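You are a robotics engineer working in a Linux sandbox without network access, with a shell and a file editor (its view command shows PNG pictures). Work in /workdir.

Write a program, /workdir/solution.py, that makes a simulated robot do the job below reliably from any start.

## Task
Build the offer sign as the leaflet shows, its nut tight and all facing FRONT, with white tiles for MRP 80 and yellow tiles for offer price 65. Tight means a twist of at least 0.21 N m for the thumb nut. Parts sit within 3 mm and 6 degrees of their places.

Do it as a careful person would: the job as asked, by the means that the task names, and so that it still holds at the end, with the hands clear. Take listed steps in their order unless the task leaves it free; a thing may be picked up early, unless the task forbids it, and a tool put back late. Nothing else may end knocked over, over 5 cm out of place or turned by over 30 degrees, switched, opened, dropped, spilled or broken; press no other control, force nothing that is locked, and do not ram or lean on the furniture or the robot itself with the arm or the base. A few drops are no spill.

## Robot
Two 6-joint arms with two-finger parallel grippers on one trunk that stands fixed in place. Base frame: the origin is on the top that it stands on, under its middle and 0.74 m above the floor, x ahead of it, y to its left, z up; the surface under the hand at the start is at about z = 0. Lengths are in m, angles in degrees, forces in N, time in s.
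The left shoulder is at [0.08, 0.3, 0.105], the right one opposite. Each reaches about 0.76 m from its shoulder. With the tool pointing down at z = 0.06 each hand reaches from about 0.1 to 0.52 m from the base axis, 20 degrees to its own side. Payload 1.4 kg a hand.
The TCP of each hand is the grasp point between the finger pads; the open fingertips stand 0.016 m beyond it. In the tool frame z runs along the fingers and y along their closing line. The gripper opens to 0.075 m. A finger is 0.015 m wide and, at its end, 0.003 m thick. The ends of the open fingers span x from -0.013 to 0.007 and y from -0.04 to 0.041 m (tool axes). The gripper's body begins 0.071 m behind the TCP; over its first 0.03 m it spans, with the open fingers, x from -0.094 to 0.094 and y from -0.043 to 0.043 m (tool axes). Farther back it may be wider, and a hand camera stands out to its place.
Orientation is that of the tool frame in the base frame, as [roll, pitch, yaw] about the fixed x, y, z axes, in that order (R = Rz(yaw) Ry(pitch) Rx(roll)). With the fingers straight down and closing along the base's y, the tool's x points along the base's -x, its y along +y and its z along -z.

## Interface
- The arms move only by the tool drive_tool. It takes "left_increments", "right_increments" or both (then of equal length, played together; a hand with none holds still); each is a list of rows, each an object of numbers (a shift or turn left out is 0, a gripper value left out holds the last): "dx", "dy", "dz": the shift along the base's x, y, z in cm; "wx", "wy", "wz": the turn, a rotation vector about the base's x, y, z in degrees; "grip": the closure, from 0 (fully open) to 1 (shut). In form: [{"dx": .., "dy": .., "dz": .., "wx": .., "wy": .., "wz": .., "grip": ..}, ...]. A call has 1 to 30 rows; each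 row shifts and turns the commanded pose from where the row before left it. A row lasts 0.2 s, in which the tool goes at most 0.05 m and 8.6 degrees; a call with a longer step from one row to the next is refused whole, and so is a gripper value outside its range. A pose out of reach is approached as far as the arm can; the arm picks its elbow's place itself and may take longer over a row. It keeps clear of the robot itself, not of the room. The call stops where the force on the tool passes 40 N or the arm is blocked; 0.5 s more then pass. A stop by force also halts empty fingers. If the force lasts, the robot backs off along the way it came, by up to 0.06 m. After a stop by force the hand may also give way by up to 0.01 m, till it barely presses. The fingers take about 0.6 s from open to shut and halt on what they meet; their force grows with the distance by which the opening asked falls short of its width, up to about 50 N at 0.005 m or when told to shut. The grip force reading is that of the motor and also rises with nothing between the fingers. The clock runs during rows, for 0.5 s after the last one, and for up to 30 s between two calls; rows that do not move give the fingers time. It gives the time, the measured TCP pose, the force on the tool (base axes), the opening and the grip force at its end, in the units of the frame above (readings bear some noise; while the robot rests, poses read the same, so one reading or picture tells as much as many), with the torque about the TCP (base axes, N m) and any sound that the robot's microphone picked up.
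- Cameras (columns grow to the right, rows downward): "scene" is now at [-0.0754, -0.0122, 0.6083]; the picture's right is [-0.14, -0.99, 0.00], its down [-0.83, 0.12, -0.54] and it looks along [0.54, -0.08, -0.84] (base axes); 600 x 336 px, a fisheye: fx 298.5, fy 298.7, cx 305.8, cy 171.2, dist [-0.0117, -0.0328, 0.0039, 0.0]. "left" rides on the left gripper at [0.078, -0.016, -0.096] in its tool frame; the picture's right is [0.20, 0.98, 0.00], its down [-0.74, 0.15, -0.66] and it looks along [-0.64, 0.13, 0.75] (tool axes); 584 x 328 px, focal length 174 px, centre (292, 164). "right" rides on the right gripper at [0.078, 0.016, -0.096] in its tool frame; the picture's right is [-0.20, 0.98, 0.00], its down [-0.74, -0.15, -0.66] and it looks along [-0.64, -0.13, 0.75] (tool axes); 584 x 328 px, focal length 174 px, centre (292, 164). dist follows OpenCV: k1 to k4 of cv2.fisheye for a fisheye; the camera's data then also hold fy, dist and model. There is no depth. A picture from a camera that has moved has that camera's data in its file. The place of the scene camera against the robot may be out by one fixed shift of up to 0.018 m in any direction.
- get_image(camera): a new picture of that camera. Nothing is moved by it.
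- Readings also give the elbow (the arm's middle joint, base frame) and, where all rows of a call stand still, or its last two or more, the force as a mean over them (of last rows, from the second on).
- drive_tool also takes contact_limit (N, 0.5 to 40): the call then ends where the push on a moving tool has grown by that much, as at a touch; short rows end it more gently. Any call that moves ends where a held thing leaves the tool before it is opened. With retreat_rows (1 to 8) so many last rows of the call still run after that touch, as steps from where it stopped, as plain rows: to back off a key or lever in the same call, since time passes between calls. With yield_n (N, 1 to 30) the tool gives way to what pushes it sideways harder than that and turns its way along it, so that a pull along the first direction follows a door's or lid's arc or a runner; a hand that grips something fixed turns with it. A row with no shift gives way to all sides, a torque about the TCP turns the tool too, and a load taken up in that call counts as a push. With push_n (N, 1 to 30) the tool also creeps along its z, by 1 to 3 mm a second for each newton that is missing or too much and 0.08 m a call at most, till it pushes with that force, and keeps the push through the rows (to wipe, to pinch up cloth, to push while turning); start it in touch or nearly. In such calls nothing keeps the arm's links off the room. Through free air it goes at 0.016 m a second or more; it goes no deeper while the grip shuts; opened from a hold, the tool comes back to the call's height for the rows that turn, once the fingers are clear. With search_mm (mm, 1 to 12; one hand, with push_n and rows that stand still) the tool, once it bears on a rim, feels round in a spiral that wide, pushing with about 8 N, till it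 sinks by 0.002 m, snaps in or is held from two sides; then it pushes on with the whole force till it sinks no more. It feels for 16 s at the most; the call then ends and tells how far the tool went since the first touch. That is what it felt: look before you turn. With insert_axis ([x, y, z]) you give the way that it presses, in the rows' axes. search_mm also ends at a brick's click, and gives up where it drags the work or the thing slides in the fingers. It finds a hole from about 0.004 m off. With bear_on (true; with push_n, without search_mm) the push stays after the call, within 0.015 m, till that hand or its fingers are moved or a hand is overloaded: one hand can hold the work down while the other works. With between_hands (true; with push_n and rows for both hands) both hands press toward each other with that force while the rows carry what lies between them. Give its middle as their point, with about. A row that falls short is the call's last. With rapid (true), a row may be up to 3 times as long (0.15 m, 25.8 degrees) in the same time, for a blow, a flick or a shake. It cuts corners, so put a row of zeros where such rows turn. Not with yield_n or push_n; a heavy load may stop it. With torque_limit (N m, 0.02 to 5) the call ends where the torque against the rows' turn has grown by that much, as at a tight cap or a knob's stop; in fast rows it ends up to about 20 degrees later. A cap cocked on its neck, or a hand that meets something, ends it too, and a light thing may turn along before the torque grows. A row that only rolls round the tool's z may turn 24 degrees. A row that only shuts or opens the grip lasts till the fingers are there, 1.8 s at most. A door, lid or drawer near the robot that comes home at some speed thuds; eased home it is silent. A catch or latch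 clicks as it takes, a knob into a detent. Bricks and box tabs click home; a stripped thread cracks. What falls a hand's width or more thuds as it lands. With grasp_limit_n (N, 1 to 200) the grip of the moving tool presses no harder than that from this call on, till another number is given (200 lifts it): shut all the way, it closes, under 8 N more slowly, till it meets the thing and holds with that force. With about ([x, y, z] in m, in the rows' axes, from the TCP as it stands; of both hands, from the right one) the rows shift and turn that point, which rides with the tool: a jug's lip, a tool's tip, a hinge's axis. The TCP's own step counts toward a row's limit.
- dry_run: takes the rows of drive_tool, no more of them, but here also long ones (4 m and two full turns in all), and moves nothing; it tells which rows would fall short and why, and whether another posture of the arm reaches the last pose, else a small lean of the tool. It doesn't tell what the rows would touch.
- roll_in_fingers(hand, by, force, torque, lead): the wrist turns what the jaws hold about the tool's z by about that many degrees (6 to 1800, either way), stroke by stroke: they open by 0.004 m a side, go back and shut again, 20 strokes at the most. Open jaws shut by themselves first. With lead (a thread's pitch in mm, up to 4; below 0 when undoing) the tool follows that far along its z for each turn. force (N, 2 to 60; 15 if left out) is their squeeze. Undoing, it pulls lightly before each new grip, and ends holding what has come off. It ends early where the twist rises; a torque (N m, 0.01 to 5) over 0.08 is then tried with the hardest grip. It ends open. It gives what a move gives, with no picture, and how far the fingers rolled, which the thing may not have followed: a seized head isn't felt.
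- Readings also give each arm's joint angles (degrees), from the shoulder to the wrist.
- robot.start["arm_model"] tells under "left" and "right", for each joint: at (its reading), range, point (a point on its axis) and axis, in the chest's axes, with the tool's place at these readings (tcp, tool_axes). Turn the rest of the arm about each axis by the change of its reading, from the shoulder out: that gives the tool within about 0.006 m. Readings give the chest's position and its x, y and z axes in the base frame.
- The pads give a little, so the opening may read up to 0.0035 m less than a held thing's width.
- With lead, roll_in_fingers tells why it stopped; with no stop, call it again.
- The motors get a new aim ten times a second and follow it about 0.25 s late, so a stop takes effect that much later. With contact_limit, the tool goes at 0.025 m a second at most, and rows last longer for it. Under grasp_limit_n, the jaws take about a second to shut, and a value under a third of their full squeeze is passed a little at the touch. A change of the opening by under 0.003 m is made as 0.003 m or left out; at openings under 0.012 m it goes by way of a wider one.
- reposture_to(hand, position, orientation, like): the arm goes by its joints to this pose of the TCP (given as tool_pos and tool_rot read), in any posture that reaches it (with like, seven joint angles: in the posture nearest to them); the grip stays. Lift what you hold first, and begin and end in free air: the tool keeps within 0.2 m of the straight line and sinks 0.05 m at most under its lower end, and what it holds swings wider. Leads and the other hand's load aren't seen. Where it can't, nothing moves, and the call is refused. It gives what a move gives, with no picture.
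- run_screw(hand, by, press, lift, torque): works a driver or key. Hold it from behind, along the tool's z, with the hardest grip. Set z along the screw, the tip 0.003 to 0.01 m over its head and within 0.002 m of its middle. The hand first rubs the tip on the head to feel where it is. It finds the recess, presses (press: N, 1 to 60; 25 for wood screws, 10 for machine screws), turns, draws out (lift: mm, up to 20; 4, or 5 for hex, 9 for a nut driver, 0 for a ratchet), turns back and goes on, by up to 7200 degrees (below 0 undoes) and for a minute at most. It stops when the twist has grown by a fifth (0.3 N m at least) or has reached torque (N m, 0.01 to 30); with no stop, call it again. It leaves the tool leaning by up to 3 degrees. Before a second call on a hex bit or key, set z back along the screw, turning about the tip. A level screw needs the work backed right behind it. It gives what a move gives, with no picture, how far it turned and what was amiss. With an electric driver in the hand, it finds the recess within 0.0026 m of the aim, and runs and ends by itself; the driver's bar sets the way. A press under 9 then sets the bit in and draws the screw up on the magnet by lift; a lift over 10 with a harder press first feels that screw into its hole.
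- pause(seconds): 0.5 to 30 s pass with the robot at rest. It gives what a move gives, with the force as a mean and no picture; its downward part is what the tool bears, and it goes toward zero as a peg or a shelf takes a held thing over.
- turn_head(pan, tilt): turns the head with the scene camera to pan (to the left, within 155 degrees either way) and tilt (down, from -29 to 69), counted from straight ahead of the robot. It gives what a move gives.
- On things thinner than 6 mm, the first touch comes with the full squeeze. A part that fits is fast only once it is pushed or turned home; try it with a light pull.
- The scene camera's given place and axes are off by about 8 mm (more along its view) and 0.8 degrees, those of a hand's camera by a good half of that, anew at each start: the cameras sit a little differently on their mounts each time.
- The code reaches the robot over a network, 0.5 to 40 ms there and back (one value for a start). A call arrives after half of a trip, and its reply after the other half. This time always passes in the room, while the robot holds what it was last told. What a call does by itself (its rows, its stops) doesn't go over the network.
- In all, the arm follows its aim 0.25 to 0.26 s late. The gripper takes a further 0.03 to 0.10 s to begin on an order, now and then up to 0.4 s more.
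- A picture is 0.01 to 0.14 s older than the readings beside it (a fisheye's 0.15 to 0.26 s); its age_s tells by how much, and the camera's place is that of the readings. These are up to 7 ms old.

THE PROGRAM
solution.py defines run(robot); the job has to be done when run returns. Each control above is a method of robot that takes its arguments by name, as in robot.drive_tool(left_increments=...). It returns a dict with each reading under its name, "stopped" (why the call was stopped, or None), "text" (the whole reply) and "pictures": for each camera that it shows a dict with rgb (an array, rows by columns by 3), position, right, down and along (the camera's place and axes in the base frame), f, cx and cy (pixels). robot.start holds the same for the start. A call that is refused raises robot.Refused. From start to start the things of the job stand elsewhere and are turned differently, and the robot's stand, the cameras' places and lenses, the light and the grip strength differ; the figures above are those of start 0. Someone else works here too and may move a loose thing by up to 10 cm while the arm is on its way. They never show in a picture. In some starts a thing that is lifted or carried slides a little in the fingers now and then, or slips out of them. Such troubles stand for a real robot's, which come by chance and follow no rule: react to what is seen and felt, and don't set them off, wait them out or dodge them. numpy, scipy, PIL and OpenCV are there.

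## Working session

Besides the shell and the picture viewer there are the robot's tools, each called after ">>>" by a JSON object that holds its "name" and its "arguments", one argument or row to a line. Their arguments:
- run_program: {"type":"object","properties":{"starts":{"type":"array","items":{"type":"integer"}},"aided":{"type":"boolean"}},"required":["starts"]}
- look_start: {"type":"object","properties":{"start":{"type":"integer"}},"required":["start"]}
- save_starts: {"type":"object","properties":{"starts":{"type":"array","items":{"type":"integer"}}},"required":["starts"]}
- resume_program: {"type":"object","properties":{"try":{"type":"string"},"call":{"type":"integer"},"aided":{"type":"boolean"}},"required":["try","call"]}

Start 0 reads:
time_s: 0.0
left_tool_pos: [0.3974, 0.2941, 0.1265]
left_tool_rot: [-179.4, -0.3, -179.7]
left_wrist_force: [-0.1, -0.5, -0.7]
left_ft_torque: [0.03, 0.0, 0.01]
left_width: 0.0749
left_gripper_force: 0.1
left_joint angles: [0.6, 25.0, 0.0, 73.7, 81.6, 89.4, 0.9]
left_elbow: [0.191, 0.299, 0.3441]
right_tool_pos: [0.3974, -0.2946, 0.1246]
right_tool_rot: [179.4, -0.7, 179.7]
right_wrist_force: [-0.4, 0.8, -0.1]
right_ft_torque: [0.05, -0.01, -0.01]
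right_width: 0.0749
right_gripper_force: 0.0
right_joint angles: [0.5, 25.3, 0.0, 73.7, 81.7, 89.4, 0.8]
right_elbow: [0.193, -0.2991, 0.3438]
chest position: [-0.0, 0.0001, 0.1051]
chest axes: [[1.0, 0.0, 0.0], [0.0, 1.0, 0.0], [0.0, 0.0, 1.0]]
head pan, tilt: [-8.3, 57.0]
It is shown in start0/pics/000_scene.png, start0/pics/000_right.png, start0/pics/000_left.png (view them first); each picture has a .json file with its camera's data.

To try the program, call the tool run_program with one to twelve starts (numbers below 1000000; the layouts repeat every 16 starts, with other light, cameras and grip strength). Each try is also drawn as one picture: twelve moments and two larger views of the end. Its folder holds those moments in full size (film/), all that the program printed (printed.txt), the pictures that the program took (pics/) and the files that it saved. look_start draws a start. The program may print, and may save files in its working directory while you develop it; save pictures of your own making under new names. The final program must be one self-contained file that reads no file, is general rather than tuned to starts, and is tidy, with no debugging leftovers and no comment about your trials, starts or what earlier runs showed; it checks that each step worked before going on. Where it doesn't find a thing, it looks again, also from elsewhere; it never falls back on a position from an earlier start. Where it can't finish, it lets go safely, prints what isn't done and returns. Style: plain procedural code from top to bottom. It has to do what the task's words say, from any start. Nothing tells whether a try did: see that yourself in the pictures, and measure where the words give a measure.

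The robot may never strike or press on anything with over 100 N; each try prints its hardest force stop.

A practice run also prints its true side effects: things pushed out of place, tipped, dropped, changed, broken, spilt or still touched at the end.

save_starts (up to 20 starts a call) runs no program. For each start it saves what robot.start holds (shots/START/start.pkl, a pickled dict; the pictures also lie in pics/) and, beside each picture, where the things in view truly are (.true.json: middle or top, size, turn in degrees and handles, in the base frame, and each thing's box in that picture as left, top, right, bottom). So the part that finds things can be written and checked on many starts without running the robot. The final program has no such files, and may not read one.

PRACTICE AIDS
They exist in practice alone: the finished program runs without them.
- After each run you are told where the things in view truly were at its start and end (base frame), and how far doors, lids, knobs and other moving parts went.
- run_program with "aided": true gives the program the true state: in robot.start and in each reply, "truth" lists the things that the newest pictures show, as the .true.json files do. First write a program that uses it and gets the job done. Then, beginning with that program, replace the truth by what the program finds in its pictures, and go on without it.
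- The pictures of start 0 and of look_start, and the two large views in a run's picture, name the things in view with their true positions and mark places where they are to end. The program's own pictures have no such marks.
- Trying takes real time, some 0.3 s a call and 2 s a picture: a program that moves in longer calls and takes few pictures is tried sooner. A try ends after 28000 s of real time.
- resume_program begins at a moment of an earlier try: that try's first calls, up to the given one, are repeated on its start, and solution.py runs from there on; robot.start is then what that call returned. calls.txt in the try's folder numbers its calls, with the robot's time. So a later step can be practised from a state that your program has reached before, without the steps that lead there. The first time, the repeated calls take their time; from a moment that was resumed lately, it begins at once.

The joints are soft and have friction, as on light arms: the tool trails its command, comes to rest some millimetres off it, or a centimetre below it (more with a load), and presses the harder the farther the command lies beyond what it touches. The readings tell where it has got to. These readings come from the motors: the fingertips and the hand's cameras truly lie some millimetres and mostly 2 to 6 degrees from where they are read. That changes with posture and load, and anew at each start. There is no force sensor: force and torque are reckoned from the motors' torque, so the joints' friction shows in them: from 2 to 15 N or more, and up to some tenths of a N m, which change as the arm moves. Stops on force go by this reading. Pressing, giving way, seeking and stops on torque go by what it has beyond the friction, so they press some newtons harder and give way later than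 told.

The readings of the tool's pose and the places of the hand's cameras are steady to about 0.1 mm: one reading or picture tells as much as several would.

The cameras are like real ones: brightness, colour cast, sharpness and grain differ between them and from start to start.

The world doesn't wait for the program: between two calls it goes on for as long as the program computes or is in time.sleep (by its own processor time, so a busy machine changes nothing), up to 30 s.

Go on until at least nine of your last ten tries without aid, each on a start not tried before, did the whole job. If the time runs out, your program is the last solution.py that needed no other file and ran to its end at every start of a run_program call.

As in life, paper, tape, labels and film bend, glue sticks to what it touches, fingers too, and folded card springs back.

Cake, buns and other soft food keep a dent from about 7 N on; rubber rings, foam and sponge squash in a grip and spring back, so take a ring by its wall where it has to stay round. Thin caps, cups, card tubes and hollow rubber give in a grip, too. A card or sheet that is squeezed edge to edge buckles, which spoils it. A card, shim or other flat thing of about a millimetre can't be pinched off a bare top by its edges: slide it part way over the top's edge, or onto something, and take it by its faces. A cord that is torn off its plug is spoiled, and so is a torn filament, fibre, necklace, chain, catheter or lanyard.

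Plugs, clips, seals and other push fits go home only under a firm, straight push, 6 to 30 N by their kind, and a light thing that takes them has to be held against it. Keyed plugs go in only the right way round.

```bash
cd /workdir; ls -laR . | head -50; for f in start0/pics/*.json; do echo $f; cat $f; echo; done; nproc; free -g; python3 -c "import cv2, scipy, numpy; print(cv2.__version__, scipy.__version__, numpy.__version__)"; pip list 2>/dev/null
```

```text
.:
total 16
drwxr-xr-x  4 agent agent 4096 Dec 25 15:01 .
drwxr-xr-x 22 root  root  4096 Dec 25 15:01 ..
drwxr-xr-x  2 agent agent 4096 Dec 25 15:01 pics
drwxr-xr-x  3 agent agent 4096 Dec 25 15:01 start0

./pics:
total 8
drwxr-xr-x 2 agent agent 4096 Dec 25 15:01 .
drwxr-xr-x 4 agent agent 4096 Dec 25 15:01 ..

./start0:
total 12
drwxr-xr-x 3 agent agent 4096 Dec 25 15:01 .
drwxr-xr-x 4 agent agent 4096 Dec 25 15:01 ..
drwxr-xr-x 2 agent agent 4096 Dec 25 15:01 pics

./start0/pics:
total 876
drwxr-xr-x 2 agent agent   4096 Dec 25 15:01 .
drwxr-xr-x 3 agent agent   4096 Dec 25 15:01 ..
-rw-r--r-- 1 agent agent    198 Jan  1  1970 000_left.json
-rw-r--r-- 1 agent agent 286243 Jan  1  1970 000_left.png
-rw-r--r-- 1 agent agent    198 Jan  1  1970 000_right.json
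-rw-r--r-- 1 agent agent 271398 Jan  1  1970 000_right.png
-rw-r--r-- 1 agent agent    275 Jan  1  1970 000_scene.json
-rw-r--r-- 1 agent agent 312295 Jan  1  1970 000_scene.png
start0/pics/000_left.json
{"position": [0.3206, 0.2805, 0.2244], "right": [-0.2077, 0.9781, -0.0097], "down": [0.7413, 0.1639, 0.6508], "along": [0.6382, 0.128, -0.7592], "f": 173.6, "cx": 292.0, "cy": 164.0, "age_s": 0.039}
start0/pics/000_right.json
{"position": [0.3202, -0.2784, 0.2218], "right": [0.208, 0.9781, 0.0067], "down": [0.7455, -0.163, 0.6463], "along": [0.6331, -0.1295, -0.7631], "f": 173.6, "cx": 292.0, "cy": 164.0, "age_s": 0.044}
start0/pics/000_scene.json
{"position": [-0.0754, -0.0122, 0.6083], "right": [-0.1436, -0.9896, 0.0], "down": [-0.8299, 0.1204, -0.5448], "along": [0.5392, -0.0782, -0.8386], "f": 298.5, "cx": 305.8, "cy": 171.2, "fy": 298.7, "dist": [-0.0117, -0.0328, 0.0039, 0.0], "model": "fisheye", "age_s": 0.235}
2
               total        used        free      shared  buff/cache   available
Mem:               3           0           3           0           0           3
Swap:              0           0           0
4.12.0 1.16.1 2.3.5
```

View /workdir/start0/pics/000_scene.png

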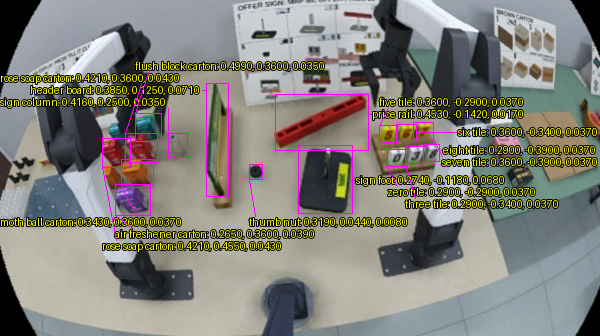

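View /workdir/start0/pics/000_right.png

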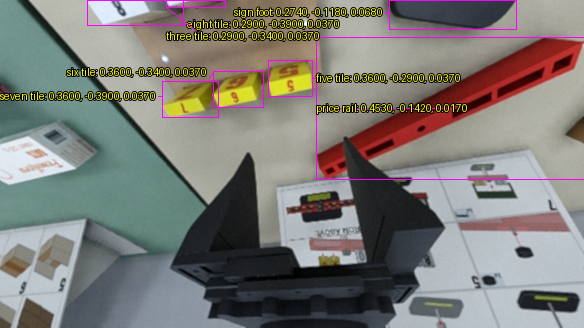

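View /workdir/start0/pics/000_left.png

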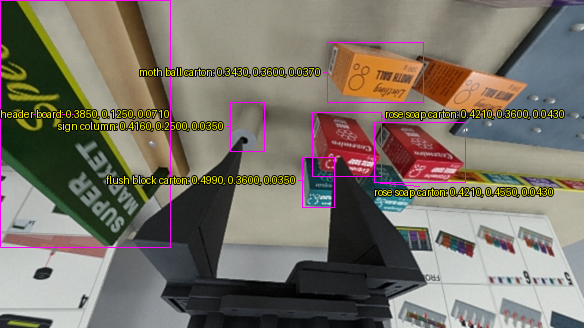

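>>> {"name": "save_starts", "arguments": {
  "starts": [0,1,2,3,4,5,6,7,8,9,10,11,12,13,14,15]
}}

```text
shots/0: start.pkl, pics/000_scene.true.json, pics/000_right.true.json, pics/000_left.true.json
shots/1: start.pkl, pics/000_scene.true.json, pics/000_right.true.json, pics/000_left.true.json
shots/2: start.pkl, pics/000_scene.true.json, pics/000_right.true.json, pics/000_left.true.json
shots/3: start.pkl, pics/000_scene.true.json, pics/000_right.true.json, pics/000_left.true.json
shots/4: start.pkl, pics/000_scene.true.json, pics/000_right.true.json, pics/000_left.true.json
shots/5: start.pkl, pics/000_scene.true.json, pics/000_right.true.json, pics/000_left.true.json
shots/6: start.pkl, pics/000_scene.true.json, pics/000_right.true.json, pics/000_left.true.json
shots/7: start.pkl, pics/000_scene.true.json, pics/000_right.true.json, pics/000_left.true.json
shots/8: start.pkl, pics/000_scene.true.json, pics/000_right.true.json, pics/000_left.true.json
shots/9: start.pkl, pics/000_scene.true.json, pics/000_right.true.json, pics/000_left.true.json
shots/10: start.pkl, pics/000_scene.true.json, pics/000_right.true.json, pics/000_left.true.json
shots/11: start.pkl, pics/000_scene.true.json, pics/000_right.true.json, pics/000_left.true.json
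shots/12: start.pkl, pics/000_scene.true.json, pics/000_right.true.json, pics/000_left.true.json
shots/13: start.pkl, pics/000_scene.true.json, pics/000_right.true.json, pics/000_left.true.json
shots/14: start.pkl, pics/000_scene.true.json, pics/000_right.true.json, pics/000_left.true.json
shots/15: start.pkl, pics/000_scene.true.json, pics/000_right.true.json, pics/000_left.true.json
```

>>> {"name": "look_start", "arguments": {
  "start": 1
}}

```text
time_s: 0.0
left_tool_pos: [0.3979, 0.2937, 0.1271]
left_tool_rot: [-179.4, -0.1, -179.8]
left_wrist_force: [0.4, 0.3, 0.6]
left_ft_torque: [-0.02, -0.02, 0.0]
left_width: 0.075
left_gripper_force: 0.1
left_joint angles: [0.7, 24.9, 0.0, 73.7, 81.5, 89.4, 0.9]
left_elbow: [0.1912, 0.2981, 0.3451]
right_tool_pos: [0.3971, -0.2944, 0.1249]
right_tool_rot: [179.4, -0.7, 179.7]
right_wrist_force: [0.6, 0.3, 0.6]
right_ft_torque: [0.04, 0.02, 0.03]
right_width: 0.075
right_gripper_force: 0.0
right_joint angles: [0.5, 25.3, 0.0, 73.7, 81.7, 89.4, 0.9]
right_elbow: [0.1928, -0.299, 0.3439]
chest position: [-0.0002, -0.0, 0.1049]
chest axes: [[1.0, 0.0, 0.0], [0.0, 1.0, 0.0], [0.0, 0.0, 1.0]]
head pan, tilt: [10.6, 57.4]
pictures: runs/002_start1/pics/000_scene.png, runs/002_start1/pics/000_right.png, runs/002_start1/pics/000_left.png
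```

```bash
cd /workdir; ls -R shots/0 runs; cat shots/0/pics/000_scene.true.json; echo; python3 -c "
import pickle
d=pickle.load(open('shots/0/start.pkl','rb'))
for k,v in d.items():
    if k=='pictures':
        for c,p in v.items(): print(c,{kk:(vv if kk!='rgb' else vv.shape) for kk,vv in p.items()})
    else: print(k,repr(v))
"
```

```text
runs:
002_start1

runs/002_start1:
pics

runs/002_start1/pics:
000_left.json
000_left.png
000_right.json
000_right.png
000_scene.json
000_scene.png

shots/0:
pics
start.pkl

shots/0/pics:
000_left.json
000_left.png
000_left.true.json
000_right.json
000_right.png
000_right.true.json
000_scene.json
000_scene.png
000_scene.true.json
{"time_s": 0.0, "things": [{"name": "sign foot", "centre": [0.274, -0.118, 0.068], "size": [0.16, 0.11, 0.136], "yaw": -17.0, "tilt": 0, "foot_top_z": [0.0, 0.136], "box": [298, 145, 352, 213]}, {"name": "sign column", "centre": [0.416, 0.25, 0.035], "size": [0.026, 0.026, 0.07], "yaw": -88.0, "tilt": 0, "foot_top_z": [0.0, 0.07], "box": [168, 133, 187, 157]}, {"name": "price rail", "centre": [0.453, -0.142, 0.017], "size": [0.276, 0.028, 0.034], "yaw": 114.0, "tilt": 0, "foot_top_z": [0.0, 0.034], "box": [275, 94, 368, 150]}, {"name": "zero tile", "centre": [0.29, -0.29, 0.037], "size": [0.036, 0.012, 0.062], "yaw": -90.0, "tilt": 0, "foot_top_z": [0.006, 0.068], "box": [387, 149, 407, 166]}, {"name": "eight tile", "centre": [0.29, -0.39, 0.037], "size": [0.036, 0.012, 0.062], "yaw": -90.0, "tilt": 0, "foot_top_z": [0.006, 0.068], "box": [423, 144, 439, 161]}, {"name": "five tile", "centre": [0.36, -0.29, 0.037], "size": [0.036, 0.012, 0.062], "yaw": -90.0, "tilt": 0, "foot_top_z": [0.006, 0.068], "box": [379, 125, 397, 142]}, {"name": "six tile", "centre": [0.36, -0.34, 0.037], "size": [0.036, 0.012, 0.062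], "yaw": -90.0, "tilt": 0, "foot_top_z": [0.006, 0.068], "box": [396, 124, 416, 141]}, {"name": "header board", "centre": [0.385, 0.125, 0.071], "size": [0.264, 0.012, 0.13], "yaw": 0.0, "tilt": 0, "foot_top_z": [0.006, 0.136], "box": [206, 83, 228, 196]}, {"name": "thumb nut", "centre": [0.319, 0.044, 0.008], "size": [0.032, 0.032, 0.016], "yaw": 93.0, "tilt": 0, "foot_top_z": [0.0, 0.016], "box": [249, 164, 262, 179]}, {"name": "rose soap carton", "centre": [0.421, 0.36, 0.043], "size": [0.055, 0.028, 0.085], "yaw": -93.0, "tilt": 0, "foot_top_z": [0.0, 0.085], "box": [125, 133, 157, 162]}, {"name": "moth ball carton", "centre": [0.343, 0.36, 0.037], "size": [0.055, 0.03, 0.074], "yaw": -89.0, "tilt": 0, "foot_top_z": [0.0, 0.074], "box": [121, 159, 153, 187]}, {"name": "seven tile", "centre": [0.36, -0.39, 0.037], "size": [0.036, 0.012, 0.062], "yaw": -90.0, "tilt": 0, "foot_top_z": [0.006, 0.068], "box": [413, 122, 433, 139]}, {"name": "three tile", "centre": [0.29, -0.34, 0.037], "size": [0.036, 0.012, 0.062], "yaw": -90.0, "tilt": 0, "foot_top_z": [0.006, 0.068], "box": [405, 146, 425, 163]}, {"name": "flush block carton", "centre": [0.499, 0.36, 0.035], "size": [0.055, 0.036, 0.07], "yaw": -88.0, "tilt": 0, "foot_top_z": [0.0, 0.07], "box": [135, 113, 161, 141]}, {"name": "air freshener carton", "centre": [0.265, 0.36, 0.039], "size": [0.055, 0.032, 0.078], "yaw": -86.0, "tilt": 0, "foot_top_z": [0.0, 0.078], "box": [115, 184, 150, 215]}, {"name": "rose soap carton", "centre": [0.421, 0.455, 0.043], "size": [0.055, 0.028, 0.085], "yaw": -88.0, "tilt": 0, "foot_top_z": [0.0, 0.085], "box": [102, 138, 130, 167]}]}
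stopped None
text 'time_s: 0.0\nleft_tool_pos: [0.3974, 0.2941, 0.1265]\nleft_tool_rot: [-179.4, -0.3, -179.7]\nleft_wrist_force: [-0.1, -0.5, -0.7]\nleft_ft_torque: [0.03, 0.0, 0.01]\nleft_width: 0.0749\nleft_gripper_force: 0.1\nleft_joint angles: [0.6, 25.0, 0.0, 73.7, 81.6, 89.4, 0.9]\nleft_elbow: [0.191, 0.299, 0.3441]\nright_tool_pos: [0.3974, -0.2946, 0.1246]\nright_tool_rot: [179.4, -0.7, 179.7]\nright_wrist_force: [-0.4, 0.8, -0.1]\nright_ft_torque: [0.05, -0.01, -0.01]\nright_width: 0.0749\nright_gripper_force: 0.0\nright_joint angles: [0.5, 25.3, 0.0, 73.7, 81.7, 89.4, 0.8]\nright_elbow: [0.193, -0.2991, 0.3438]\nchest position: [-0.0, 0.0001, 0.1051]\nchest axes: [[1.0, 0.0, 0.0], [0.0, 1.0, 0.0], [0.0, 0.0, 1.0]]\nhead pan, tilt: [-8.3, 57.0]'
time_s 0.0
left_tool_pos [0.3974, 0.2941, 0.1265]
left_tool_rot [-179.4, -0.3, -179.7]
left_wrist_force [-0.1, -0.5, -0.7]
left_ft_torque [0.03, 0.0, 0.01]
left_width 0.0749
left_gripper_force 0.1
left_joint angles [0.6, 25.0, 0.0, 73.7, 81.6, 89.4, 0.9]
left_elbow [0.191, 0.299, 0.3441]
right_tool_pos [0.3974, -0.2946, 0.1246]
right_tool_rot [179.4, -0.7, 179.7]
right_wrist_force [-0.4, 0.8, -0.1]
right_ft_torque [0.05, -0.01, -0.01]
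right_width 0.0749
right_gripper_force 0.0
right_joint angles [0.5, 25.3, 0.0, 73.7, 81.7, 89.4, 0.8]
right_elbow [0.193, -0.2991, 0.3438]
chest position [-0.0, 0.0001, 0.1051]
chest axes [[1.0, 0.0, 0.0], [0.0, 1.0, 0.0], [0.0, 0.0, 1.0]]
head pan, tilt [-8.3, 57.0]
scene {'position': array([-0.0754, -0.0122,  0.6083]), 'right': array([-0.1436, -0.9896,  0.    ]), 'down': array([-0.8299,  0.1204, -0.5448]), 'along': array([ 0.5392, -0.0782, -0.8386]), 'f': 298.5, 'cx': 305.8, 'cy': 171.2, 'fy': 298.7, 'dist': array([-0.0117, -0.0328,  0.0039,  0.    ]), 'model': 'fisheye', 'age_s': 0.235, 'rgb': (336, 600, 3)}
right {'position': array([ 0.3202, -0.2784,  0.2218]), 'right': array([0.208 , 0.9781, 0.0067]), 'down': array([ 0.7455, -0.163 ,  0.6463]), 'along': array([ 0.6331, -0.1295, -0.7631]), 'f': 173.6, 'cx': 292.0, 'cy': 164.0, 'age_s': 0.044, 'rgb': (328, 584, 3)}
left {'position': array([0.3206, 0.2805, 0.2244]), 'right': array([-0.2077,  0.9781, -0.0097]), 'down': array([0.7413, 0.1639, 0.6508]), 'along': array([ 0.6382,  0.128 , -0.7592]), 'f': 173.6, 'cx': 292.0, 'cy': 164.0, 'age_s': 0.039, 'rgb': (328, 584, 3)}
arm_model {'left': {'at': [0.62, 24.97, 0.0, 73.73, 81.61, 89.41, 0.88], 'range': [[-148.0, 173.0], [-88.0, 118.0], [0.0, 0.0], [2.0, 175.0], [-88.0, 88.0], [2.0, 178.0], [-118.0, 118.0]], 'point': [[0.06, 0.3, -0.0409], [0.08, 0.2998, 0.0], [0.08, 0.2998, 0.0], [0.1914, 0.2986, 0.2394], [0.4427, 0.2959, 0.2616], [0.4818, 0.2955, 0.1874], [0.4421, 0.2955, 0.1523]], 'axis': [[0.0, 0.0, -1.0], [0.0108, 0.9999, 0.0], [0.0, 0.0, 0.0], [0.0108, 0.9999, 0.0], [0.0108, 0.9999, 0.0], [0.9999, -0.0108, -0.0054], [0.0055, 0.0103, 0.9999]], 'slides': [False, False, False, False, False, False, False], 'tcp': [0.3973, 0.294, 0.0216], 'tool_axes': [[-1.0, -0.0045, 0.0056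], [-0.0046, 0.9999, -0.0102], [-0.0055, -0.0103, -0.9999]]}, 'right': {'at': [0.52, 25.32, 0.0, 73.71, 81.66, 89.43, 0.84], 'range': [[-148.0, 173.0], [-88.0, 118.0], [0.0, 0.0], [2.0, 175.0], [-88.0, 88.0], [2.0, 178.0], [-118.0, 118.0]], 'point': [[0.06, -0.3, -0.0409], [0.08, -0.2998, 0.0], [0.08, -0.2998, 0.0], [0.1929, -0.2988, 0.2387], [0.4443, -0.2965, 0.2595], [0.4829, -0.2962, 0.185], [0.4429, -0.2962, 0.1502]], 'axis': [[0.0, 0.0, 1.0], [-0.0091, 1.0, 0.0], [0.0, 0.0, 0.0], [-0.0091, 1.0, 0.0], [-0.0091, 1.0, 0.0], [-0.9999, -0.0091, 0.0121], [-0.0122, 0.0099, -0.9999]], 'slides': [False, False, False, False, False, False, False], 'tcp': [0.3974, -0.2946, 0.0197], 'tool_axes': [[-0.9999, 0.0056, 0.0123], [0.0058, 0.9999, 0.0099], [-0.0122, 0.0099, -0.9999]]}}
```

View /workdir/runs/002_start1/pics/000_scene.png

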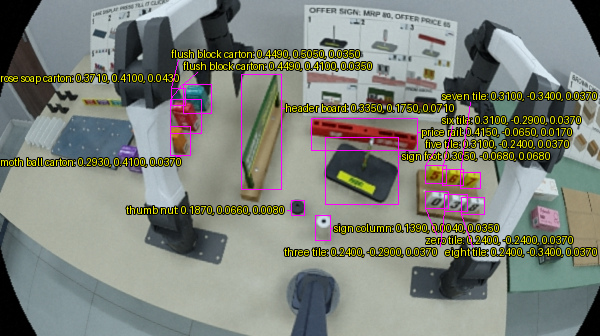

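```bash
cd /workdir; mkdir -p v; python3 -c "
import pickle, numpy as np, cv2
for g in range(2):
    ims=[]
    for s in range(g*8,g*8+8):
        d=pickle.load(open(f'shots/{s}/start.pkl','rb'))
        im=d['pictures']['scene']['rgb'][:,:,::-1].copy()
        im=cv2.resize(im,None,fx=1.5,fy=1.5,interpolation=cv2.INTER_CUBIC)
        cv2.putText(im,str(s),(10,30),0,1,(0,0,255),2)
        ims.append(im)
    cv2.imwrite(f'v/m{g}.png',np.vstack([np.hstack(ims[i:i+2]) for i in range(0,8,2)]))
import json
for s in range(16):
    t={}
    for c in ['scene','left','right']:
        for th in json.load(open(f'shots/{s}/pics/000_{c}.true.json'))['things']:
            t[th['name']]=th
    print('---',s)
    for n in sorted(t):
        if 'carton' in n: continue
        print('  ',n,t[n]['centre'],t[n]['size'],t[n]['yaw'],t[n]['tilt'])
"
```

```text
--- 0
   eight tile [0.29, -0.39, 0.037] [0.036, 0.012, 0.062] -90.0 0
   five tile [0.36, -0.29, 0.037] [0.036, 0.012, 0.062] -90.0 0
   header board [0.385, 0.125, 0.071] [0.264, 0.012, 0.13] 0.0 0
   price rail [0.453, -0.142, 0.017] [0.276, 0.028, 0.034] 114.0 0
   seven tile [0.36, -0.39, 0.037] [0.036, 0.012, 0.062] -90.0 0
   sign column [0.416, 0.25, 0.035] [0.026, 0.026, 0.07] -88.0 0
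   sign foot [0.274, -0.118, 0.068] [0.16, 0.11, 0.136] -17.0 0
   six tile [0.36, -0.34, 0.037] [0.036, 0.012, 0.062] -90.0 0
   three tile [0.29, -0.34, 0.037] [0.036, 0.012, 0.062] -90.0 0
   thumb nut [0.319, 0.044, 0.008] [0.032, 0.032, 0.016] 93.0 0
   zero tile [0.29, -0.29, 0.037] [0.036, 0.012, 0.062] -90.0 0
--- 1
   eight tile [0.24, -0.34, 0.037] [0.036, 0.012, 0.062] -90.0 0
   five tile [0.31, -0.24, 0.037] [0.036, 0.012, 0.062] -90.0 0
   header board [0.335, 0.175, 0.071] [0.264, 0.012, 0.13] 0.0 0
   price rail [0.415, -0.065, 0.017] [0.276, 0.028, 0.034] -89.0 0
   seven tile [0.31, -0.34, 0.037] [0.036, 0.012, 0.062] -90.0 0
   sign column [0.139, 0.004, 0.035] [0.026, 0.026, 0.07] -60.0 0
   sign foot [0.305, -0.068, 0.068] [0.16, 0.11, 0.136] -108.0 0
   six tile [0.31, -0.29, 0.037] [0.036, 0.012, 0.062] -90.0 0
   three tile [0.24, -0.29, 0.037] [0.036, 0.012, 0.062] -90.0 0
   thumb nut [0.187, 0.066, 0.008] [0.032, 0.032, 0.016] 92.0 0
   zero tile [0.24, -0.24, 0.037] [0.036, 0.012, 0.062] -90.0 0
--- 2
   eight tile [0.24, -0.34, 0.037] [0.036, 0.012, 0.062] -90.0 0
   five tile [0.31, -0.24, 0.037] [0.036, 0.012, 0.062] -90.0 0
   header board [0.335, 0.175, 0.071] [0.264, 0.012, 0.13] 0.0 0
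   price rail [0.432, -0.182, 0.017] [0.276, 0.028, 0.034] -60.0 0
   seven tile [0.31, -0.34, 0.037] [0.036, 0.012, 0.062] -90.0 0
   sign column [0.248, 0.017, 0.035] [0.026, 0.026, 0.07] 75.0 0
   sign foot [0.148, -0.109, 0.068] [0.16, 0.11, 0.136] 173.0 0
   six tile [0.31, -0.29, 0.037] [0.036, 0.012, 0.062] -90.0 0
   three tile [0.24, -0.29, 0.037] [0.036, 0.012, 0.062] -90.0 0
   thumb nut [0.225, 0.076, 0.008] [0.032, 0.032, 0.016] -129.0 0
   zero tile [0.24, -0.24, 0.037] [0.036, 0.012, 0.062] -90.0 0
--- 3
   five tile [0.26, -0.29, 0.037] [0.036, 0.012, 0.062] -90.0 0
   header board [0.285, 0.125, 0.071] [0.264, 0.012, 0.13] 0.0 0
   leaflet [0.569, -0.156, 0.133] [0.42, 0.193, 0.265] -89.0 0
   price rail [0.363, -0.17, 0.017] [0.276, 0.028, 0.034] -60.0 0
   seven tile [0.26, -0.39, 0.037] [0.036, 0.012, 0.062] -90.0 0
   sign column [0.211, 0.199, 0.035] [0.026, 0.026, 0.07] -171.0 0
   sign foot [0.165, -0.127, 0.068] [0.16, 0.11, 0.136] -155.0 0
   six tile [0.26, -0.34, 0.037] [0.036, 0.012, 0.062] -90.0 0
   three tile [0.19, -0.34, 0.037] [0.036, 0.012, 0.062] -90.0 0
   thumb nut [0.204, 0.059, 0.008] [0.032, 0.032, 0.016] 94.0 0
   zero tile [0.19, -0.29, 0.037] [0.036, 0.012, 0.062] -90.0 0
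--- 4
   eight tile [0.29, -0.39, 0.037] [0.036, 0.012, 0.062] -90.0 0
   five tile [0.36, -0.29, 0.037] [0.036, 0.012, 0.062] -90.0 0
   header board [0.385, 0.125, 0.071] [0.264, 0.012, 0.13] 0.0 0
   price rail [0.474, -0.071, 0.017] [0.276, 0.028, 0.034] 72.0 0
   seven tile [0.36, -0.39, 0.037] [0.036, 0.012, 0.062] -90.0 0
   sign column [0.51, 0.203, 0.035] [0.026, 0.026, 0.07] -158.0 0
   sign foot [0.25, -0.135, 0.068] [0.16, 0.11, 0.136] 134.0 0
   six tile [0.36, -0.34, 0.037] [0.036, 0.012, 0.062] -90.0 0
   three tile [0.29, -0.34, 0.037] [0.036, 0.012, 0.062] -90.0 0
   thumb nut [0.323, 0.01, 0.008] [0.032, 0.032, 0.016] 81.0 0
   zero tile [0.29, -0.29, 0.037] [0.036, 0.012, 0.062] -90.0 0
--- 5
   eight tile [0.24, -0.29, 0.037] [0.036, 0.012, 0.062] -90.0 0
   five tile [0.31, -0.19, 0.037] [0.036, 0.012, 0.062] -90.0 0
   header board [0.335, 0.222, 0.071] [0.264, 0.012, 0.13] 0.0 4
   price rail [0.142, -0.099, 0.017] [0.276, 0.028, 0.034] 107.0 0
   seven tile [0.31, -0.29, 0.037] [0.036, 0.012, 0.062] -90.0 0
   sign column [0.349, 0.051, 0.035] [0.026, 0.026, 0.07] 30.0 0
   sign foot [0.349, -0.065, 0.068] [0.16, 0.11, 0.136] 176.0 0
   six tile [0.31, -0.24, 0.037] [0.036, 0.012, 0.062] -90.0 0
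   three tile [0.24, -0.24, 0.037] [0.036, 0.012, 0.062] -90.0 0
   thumb nut [0.244, 0.073, 0.008] [0.032, 0.032, 0.016] 46.0 0
   zero tile [0.24, -0.19, 0.037] [0.036, 0.012, 0.062] -90.0 0
--- 6
   eight tile [0.19, -0.24, 0.037] [0.036, 0.012, 0.062] -90.0 0
   five tile [0.26, -0.14, 0.037] [0.036, 0.012, 0.062] -90.0 0
   header board [0.285, 0.278, 0.071] [0.264, 0.012, 0.13] 0.0 4
   price rail [0.283, -0.069, 0.017] [0.276, 0.028, 0.034] -180.0 0
   seven tile [0.26, -0.24, 0.037] [0.036, 0.012, 0.062] -90.0 0
   sign column [0.382, 0.36, 0.035] [0.026, 0.026, 0.07] 127.0 0
   sign foot [0.286, 0.032, 0.068] [0.16, 0.11, 0.136] -171.0 0
   six tile [0.26, -0.19, 0.037] [0.036, 0.012, 0.062] -90.0 0
   three tile [0.19, -0.19, 0.037] [0.036, 0.012, 0.062] -90.0 0
   thumb nut [0.232, 0.19, 0.008] [0.032, 0.032, 0.016] -90.0 0
   zero tile [0.19, -0.14, 0.037] [0.036, 0.012, 0.062] -90.0 0
--- 7
   eight tile [0.19, -0.24, 0.037] [0.036, 0.012, 0.062] -90.0 0
   five tile [0.26, -0.14, 0.037] [0.036, 0.012, 0.062] -90.0 0
   header board [0.285, 0.278, 0.071] [0.264, 0.012, 0.13] 0.0 4
   leaflet [0.571, -0.059, 0.133] [0.42, 0.193, 0.265] -90.0 0
   price rail [0.438, 0.038, 0.017] [0.276, 0.028, 0.034] 92.0 0
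   seven tile [0.26, -0.24, 0.037] [0.036, 0.012, 0.062] -90.0 0
   sign column [0.382, -0.04, 0.035] [0.026, 0.026, 0.07] -171.0 0
   sign foot [0.166, 0.052, 0.068] [0.16, 0.11, 0.136] 90.0 0
   six tile [0.26, -0.19, 0.037] [0.036, 0.012, 0.062] -90.0 0
   three tile [0.19, -0.19, 0.037] [0.036, 0.012, 0.062] -90.0 0
   thumb nut [0.287, 0.078, 0.008] [0.032, 0.032, 0.016] -7.0 0
   zero tile [0.19, -0.14, 0.037] [0.036, 0.012, 0.062] -90.0 0
--- 8
   eight tile [0.29, -0.29, 0.037] [0.036, 0.012, 0.062] -90.0 0
   five tile [0.36, -0.19, 0.037] [0.036, 0.012, 0.062] -90.0 0
   header board [0.385, 0.222, 0.071] [0.264, 0.012, 0.13] 0.0 4
   price rail [0.465, -0.017, 0.017] [0.276, 0.028, 0.034] 83.0 0
   seven tile [0.36, -0.29, 0.037] [0.036, 0.012, 0.062] -90.0 0
   sign column [0.216, 0.131, 0.035] [0.026, 0.026, 0.07] -20.0 0
   sign foot [0.283, 0.006, 0.068] [0.16, 0.11, 0.136] 3.0 0
   six tile [0.36, -0.24, 0.037] [0.036, 0.012, 0.062] -90.0 0
   three tile [0.29, -0.24, 0.037] [0.036, 0.012, 0.062] -90.0 0
   thumb nut [0.365, 0.159, 0.008] [0.032, 0.032, 0.016] 111.0 0
   zero tile [0.29, -0.19, 0.037] [0.036, 0.012, 0.062] -90.0 0
--- 9
   five tile [0.31, -0.29, 0.037] [0.036, 0.012, 0.062] -90.0 0
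   header board [0.335, 0.125, 0.071] [0.264, 0.012, 0.13] 0.0 0
   price rail [0.399, -0.281, 0.017] [0.276, 0.028, 0.034] -91.0 0
   seven tile [0.31, -0.39, 0.037] [0.036, 0.012, 0.062] -90.0 0
   sign column [0.1, -0.022, 0.035] [0.026, 0.026, 0.07] -21.0 0
   sign foot [0.42, -0.021, 0.068] [0.16, 0.11, 0.136] 177.0 0
   six tile [0.31, -0.34, 0.037] [0.036, 0.012, 0.062] -90.0 0
   three tile [0.24, -0.34, 0.037] [0.036, 0.012, 0.062] -90.0 0
   thumb nut [0.261, -0.011, 0.008] [0.032, 0.032, 0.016] 91.0 0
   zero tile [0.24, -0.29, 0.037] [0.036, 0.012, 0.062] -90.0 0
--- 10
   eight tile [0.29, -0.44, 0.037] [0.036, 0.012, 0.062] -90.0 0
   five tile [0.36, -0.34, 0.037] [0.036, 0.012, 0.062] -90.0 0
   header board [0.385, 0.075, 0.071] [0.264, 0.012, 0.13] 0.0 0
   price rail [0.453, -0.243, 0.017] [0.276, 0.028, 0.034] -86.0 0
   sign column [0.163, -0.331, 0.035] [0.026, 0.026, 0.07] 130.0 0
   sign foot [0.254, -0.202, 0.068] [0.16, 0.11, 0.136] -12.0 0
   six tile [0.36, -0.39, 0.037] [0.036, 0.012, 0.062] -90.0 0
   three tile [0.29, -0.39, 0.037] [0.036, 0.012, 0.062] -90.0 0
   thumb nut [0.246, -0.022, 0.008] [0.032, 0.032, 0.016] 82.0 0
   zero tile [0.29, -0.34, 0.037] [0.036, 0.012, 0.062] -90.0 0
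--- 11
   eight tile [0.29, -0.44, 0.037] [0.036, 0.012, 0.062] -90.0 0
   five tile [0.36, -0.34, 0.037] [0.036, 0.012, 0.062] -90.0 0
   header board [0.385, 0.075, 0.071] [0.264, 0.012, 0.13] 0.0 0
   price rail [0.441, -0.243, 0.017] [0.276, 0.028, 0.034] 99.0 0
   sign column [0.181, -0.178, 0.035] [0.026, 0.026, 0.07] -78.0 0
   sign foot [0.32, -0.145, 0.068] [0.16, 0.11, 0.136] 82.0 0
   six tile [0.36, -0.39, 0.037] [0.036, 0.012, 0.062] -90.0 0
   three tile [0.29, -0.39, 0.037] [0.036, 0.012, 0.062] -90.0 0
   thumb nut [0.244, -0.018, 0.008] [0.032, 0.032, 0.016] 56.0 0
   zero tile [0.29, -0.34, 0.037] [0.036, 0.012, 0.062] -90.0 0
--- 12
   eight tile [0.29, -0.29, 0.037] [0.036, 0.012, 0.062] -90.0 0
   five tile [0.36, -0.19, 0.037] [0.036, 0.012, 0.062] -90.0 0
   header board [0.385, 0.222, 0.071] [0.264, 0.012, 0.13] 0.0 4
   price rail [0.464, -0.178, 0.017] [0.276, 0.028, 0.034] 110.0 0
   seven tile [0.36, -0.29, 0.037] [0.036, 0.012, 0.062] -90.0 0
   sign column [0.265, -0.113, 0.035] [0.026, 0.026, 0.07] -36.0 0
   sign foot [0.21, 0.082, 0.068] [0.16, 0.11, 0.136] 142.0 0
   six tile [0.36, -0.24, 0.037] [0.036, 0.012, 0.062] -90.0 0
   three tile [0.29, -0.24, 0.037] [0.036, 0.012, 0.062] -90.0 0
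   thumb nut [0.367, 0.073, 0.008] [0.032, 0.032, 0.016] -118.0 0
   zero tile [0.29, -0.19, 0.037] [0.036, 0.012, 0.062] -90.0 0
--- 13
   eight tile [0.29, -0.24, 0.037] [0.036, 0.012, 0.062] -90.0 0
   five tile [0.36, -0.14, 0.037] [0.036, 0.012, 0.062] -90.0 0
   header board [0.385, 0.275, 0.071] [0.264, 0.012, 0.13] 0.0 0
   price rail [0.485, -0.129, 0.017] [0.276, 0.028, 0.034] -92.0 0
   seven tile [0.36, -0.24, 0.037] [0.036, 0.012, 0.062] -90.0 0
   sign column [0.455, 0.366, 0.035] [0.026, 0.026, 0.07] -69.0 0
   sign foot [0.21, 0.008, 0.068] [0.16, 0.11, 0.136] -59.0 0
   six tile [0.36, -0.19, 0.037] [0.036, 0.012, 0.062] -90.0 0
   three tile [0.29, -0.19, 0.037] [0.036, 0.012, 0.062] -90.0 0
   thumb nut [0.399, 0.13, 0.008] [0.032, 0.032, 0.016] 32.0 0
   zero tile [0.29, -0.14, 0.037] [0.036, 0.012, 0.062] -90.0 0
--- 14
   eight tile [0.29, -0.39, 0.037] [0.036, 0.012, 0.062] -90.0 0
   five tile [0.36, -0.29, 0.037] [0.036, 0.012, 0.062] -90.0 0
   header board [0.385, 0.125, 0.071] [0.264, 0.012, 0.13] 0.0 0
   price rail [0.176, -0.196, 0.017] [0.276, 0.028, 0.034] -94.0 0
   seven tile [0.36, -0.39, 0.037] [0.036, 0.012, 0.062] -90.0 0
   sign column [0.25, -0.051, 0.035] [0.026, 0.026, 0.07] 130.0 0
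   sign foot [0.342, -0.166, 0.068] [0.16, 0.11, 0.136] 14.0 0
   six tile [0.36, -0.34, 0.037] [0.036, 0.012, 0.062] -90.0 0
   three tile [0.29, -0.34, 0.037] [0.036, 0.012, 0.062] -90.0 0
   thumb nut [0.319, 0.024, 0.008] [0.032, 0.032, 0.016] -134.0 0
   zero tile [0.29, -0.29, 0.037] [0.036, 0.012, 0.062] -90.0 0
--- 15
   eight tile [0.29, -0.44, 0.037] [0.036, 0.012, 0.062] -90.0 0
   five tile [0.36, -0.34, 0.037] [0.036, 0.012, 0.062] -90.0 0
   header board [0.385, 0.075, 0.071] [0.264, 0.012, 0.13] 0.0 0
   price rail [0.433, -0.106, 0.017] [0.276, 0.028, 0.034] 99.0 0
   sign column [0.238, 0.014, 0.035] [0.026, 0.026, 0.07] 146.0 0
   sign foot [0.279, -0.18, 0.068] [0.16, 0.11, 0.136] -78.0 0
   six tile [0.36, -0.39, 0.037] [0.036, 0.012, 0.062] -90.0 0
   three tile [0.29, -0.39, 0.037] [0.036, 0.012, 0.062] -90.0 0
   thumb nut [0.332, -0.022, 0.008] [0.032, 0.032, 0.016] 7.0 0
   zero tile [0.29, -0.34, 0.037] [0.036, 0.012, 0.062] -90.0 0
```

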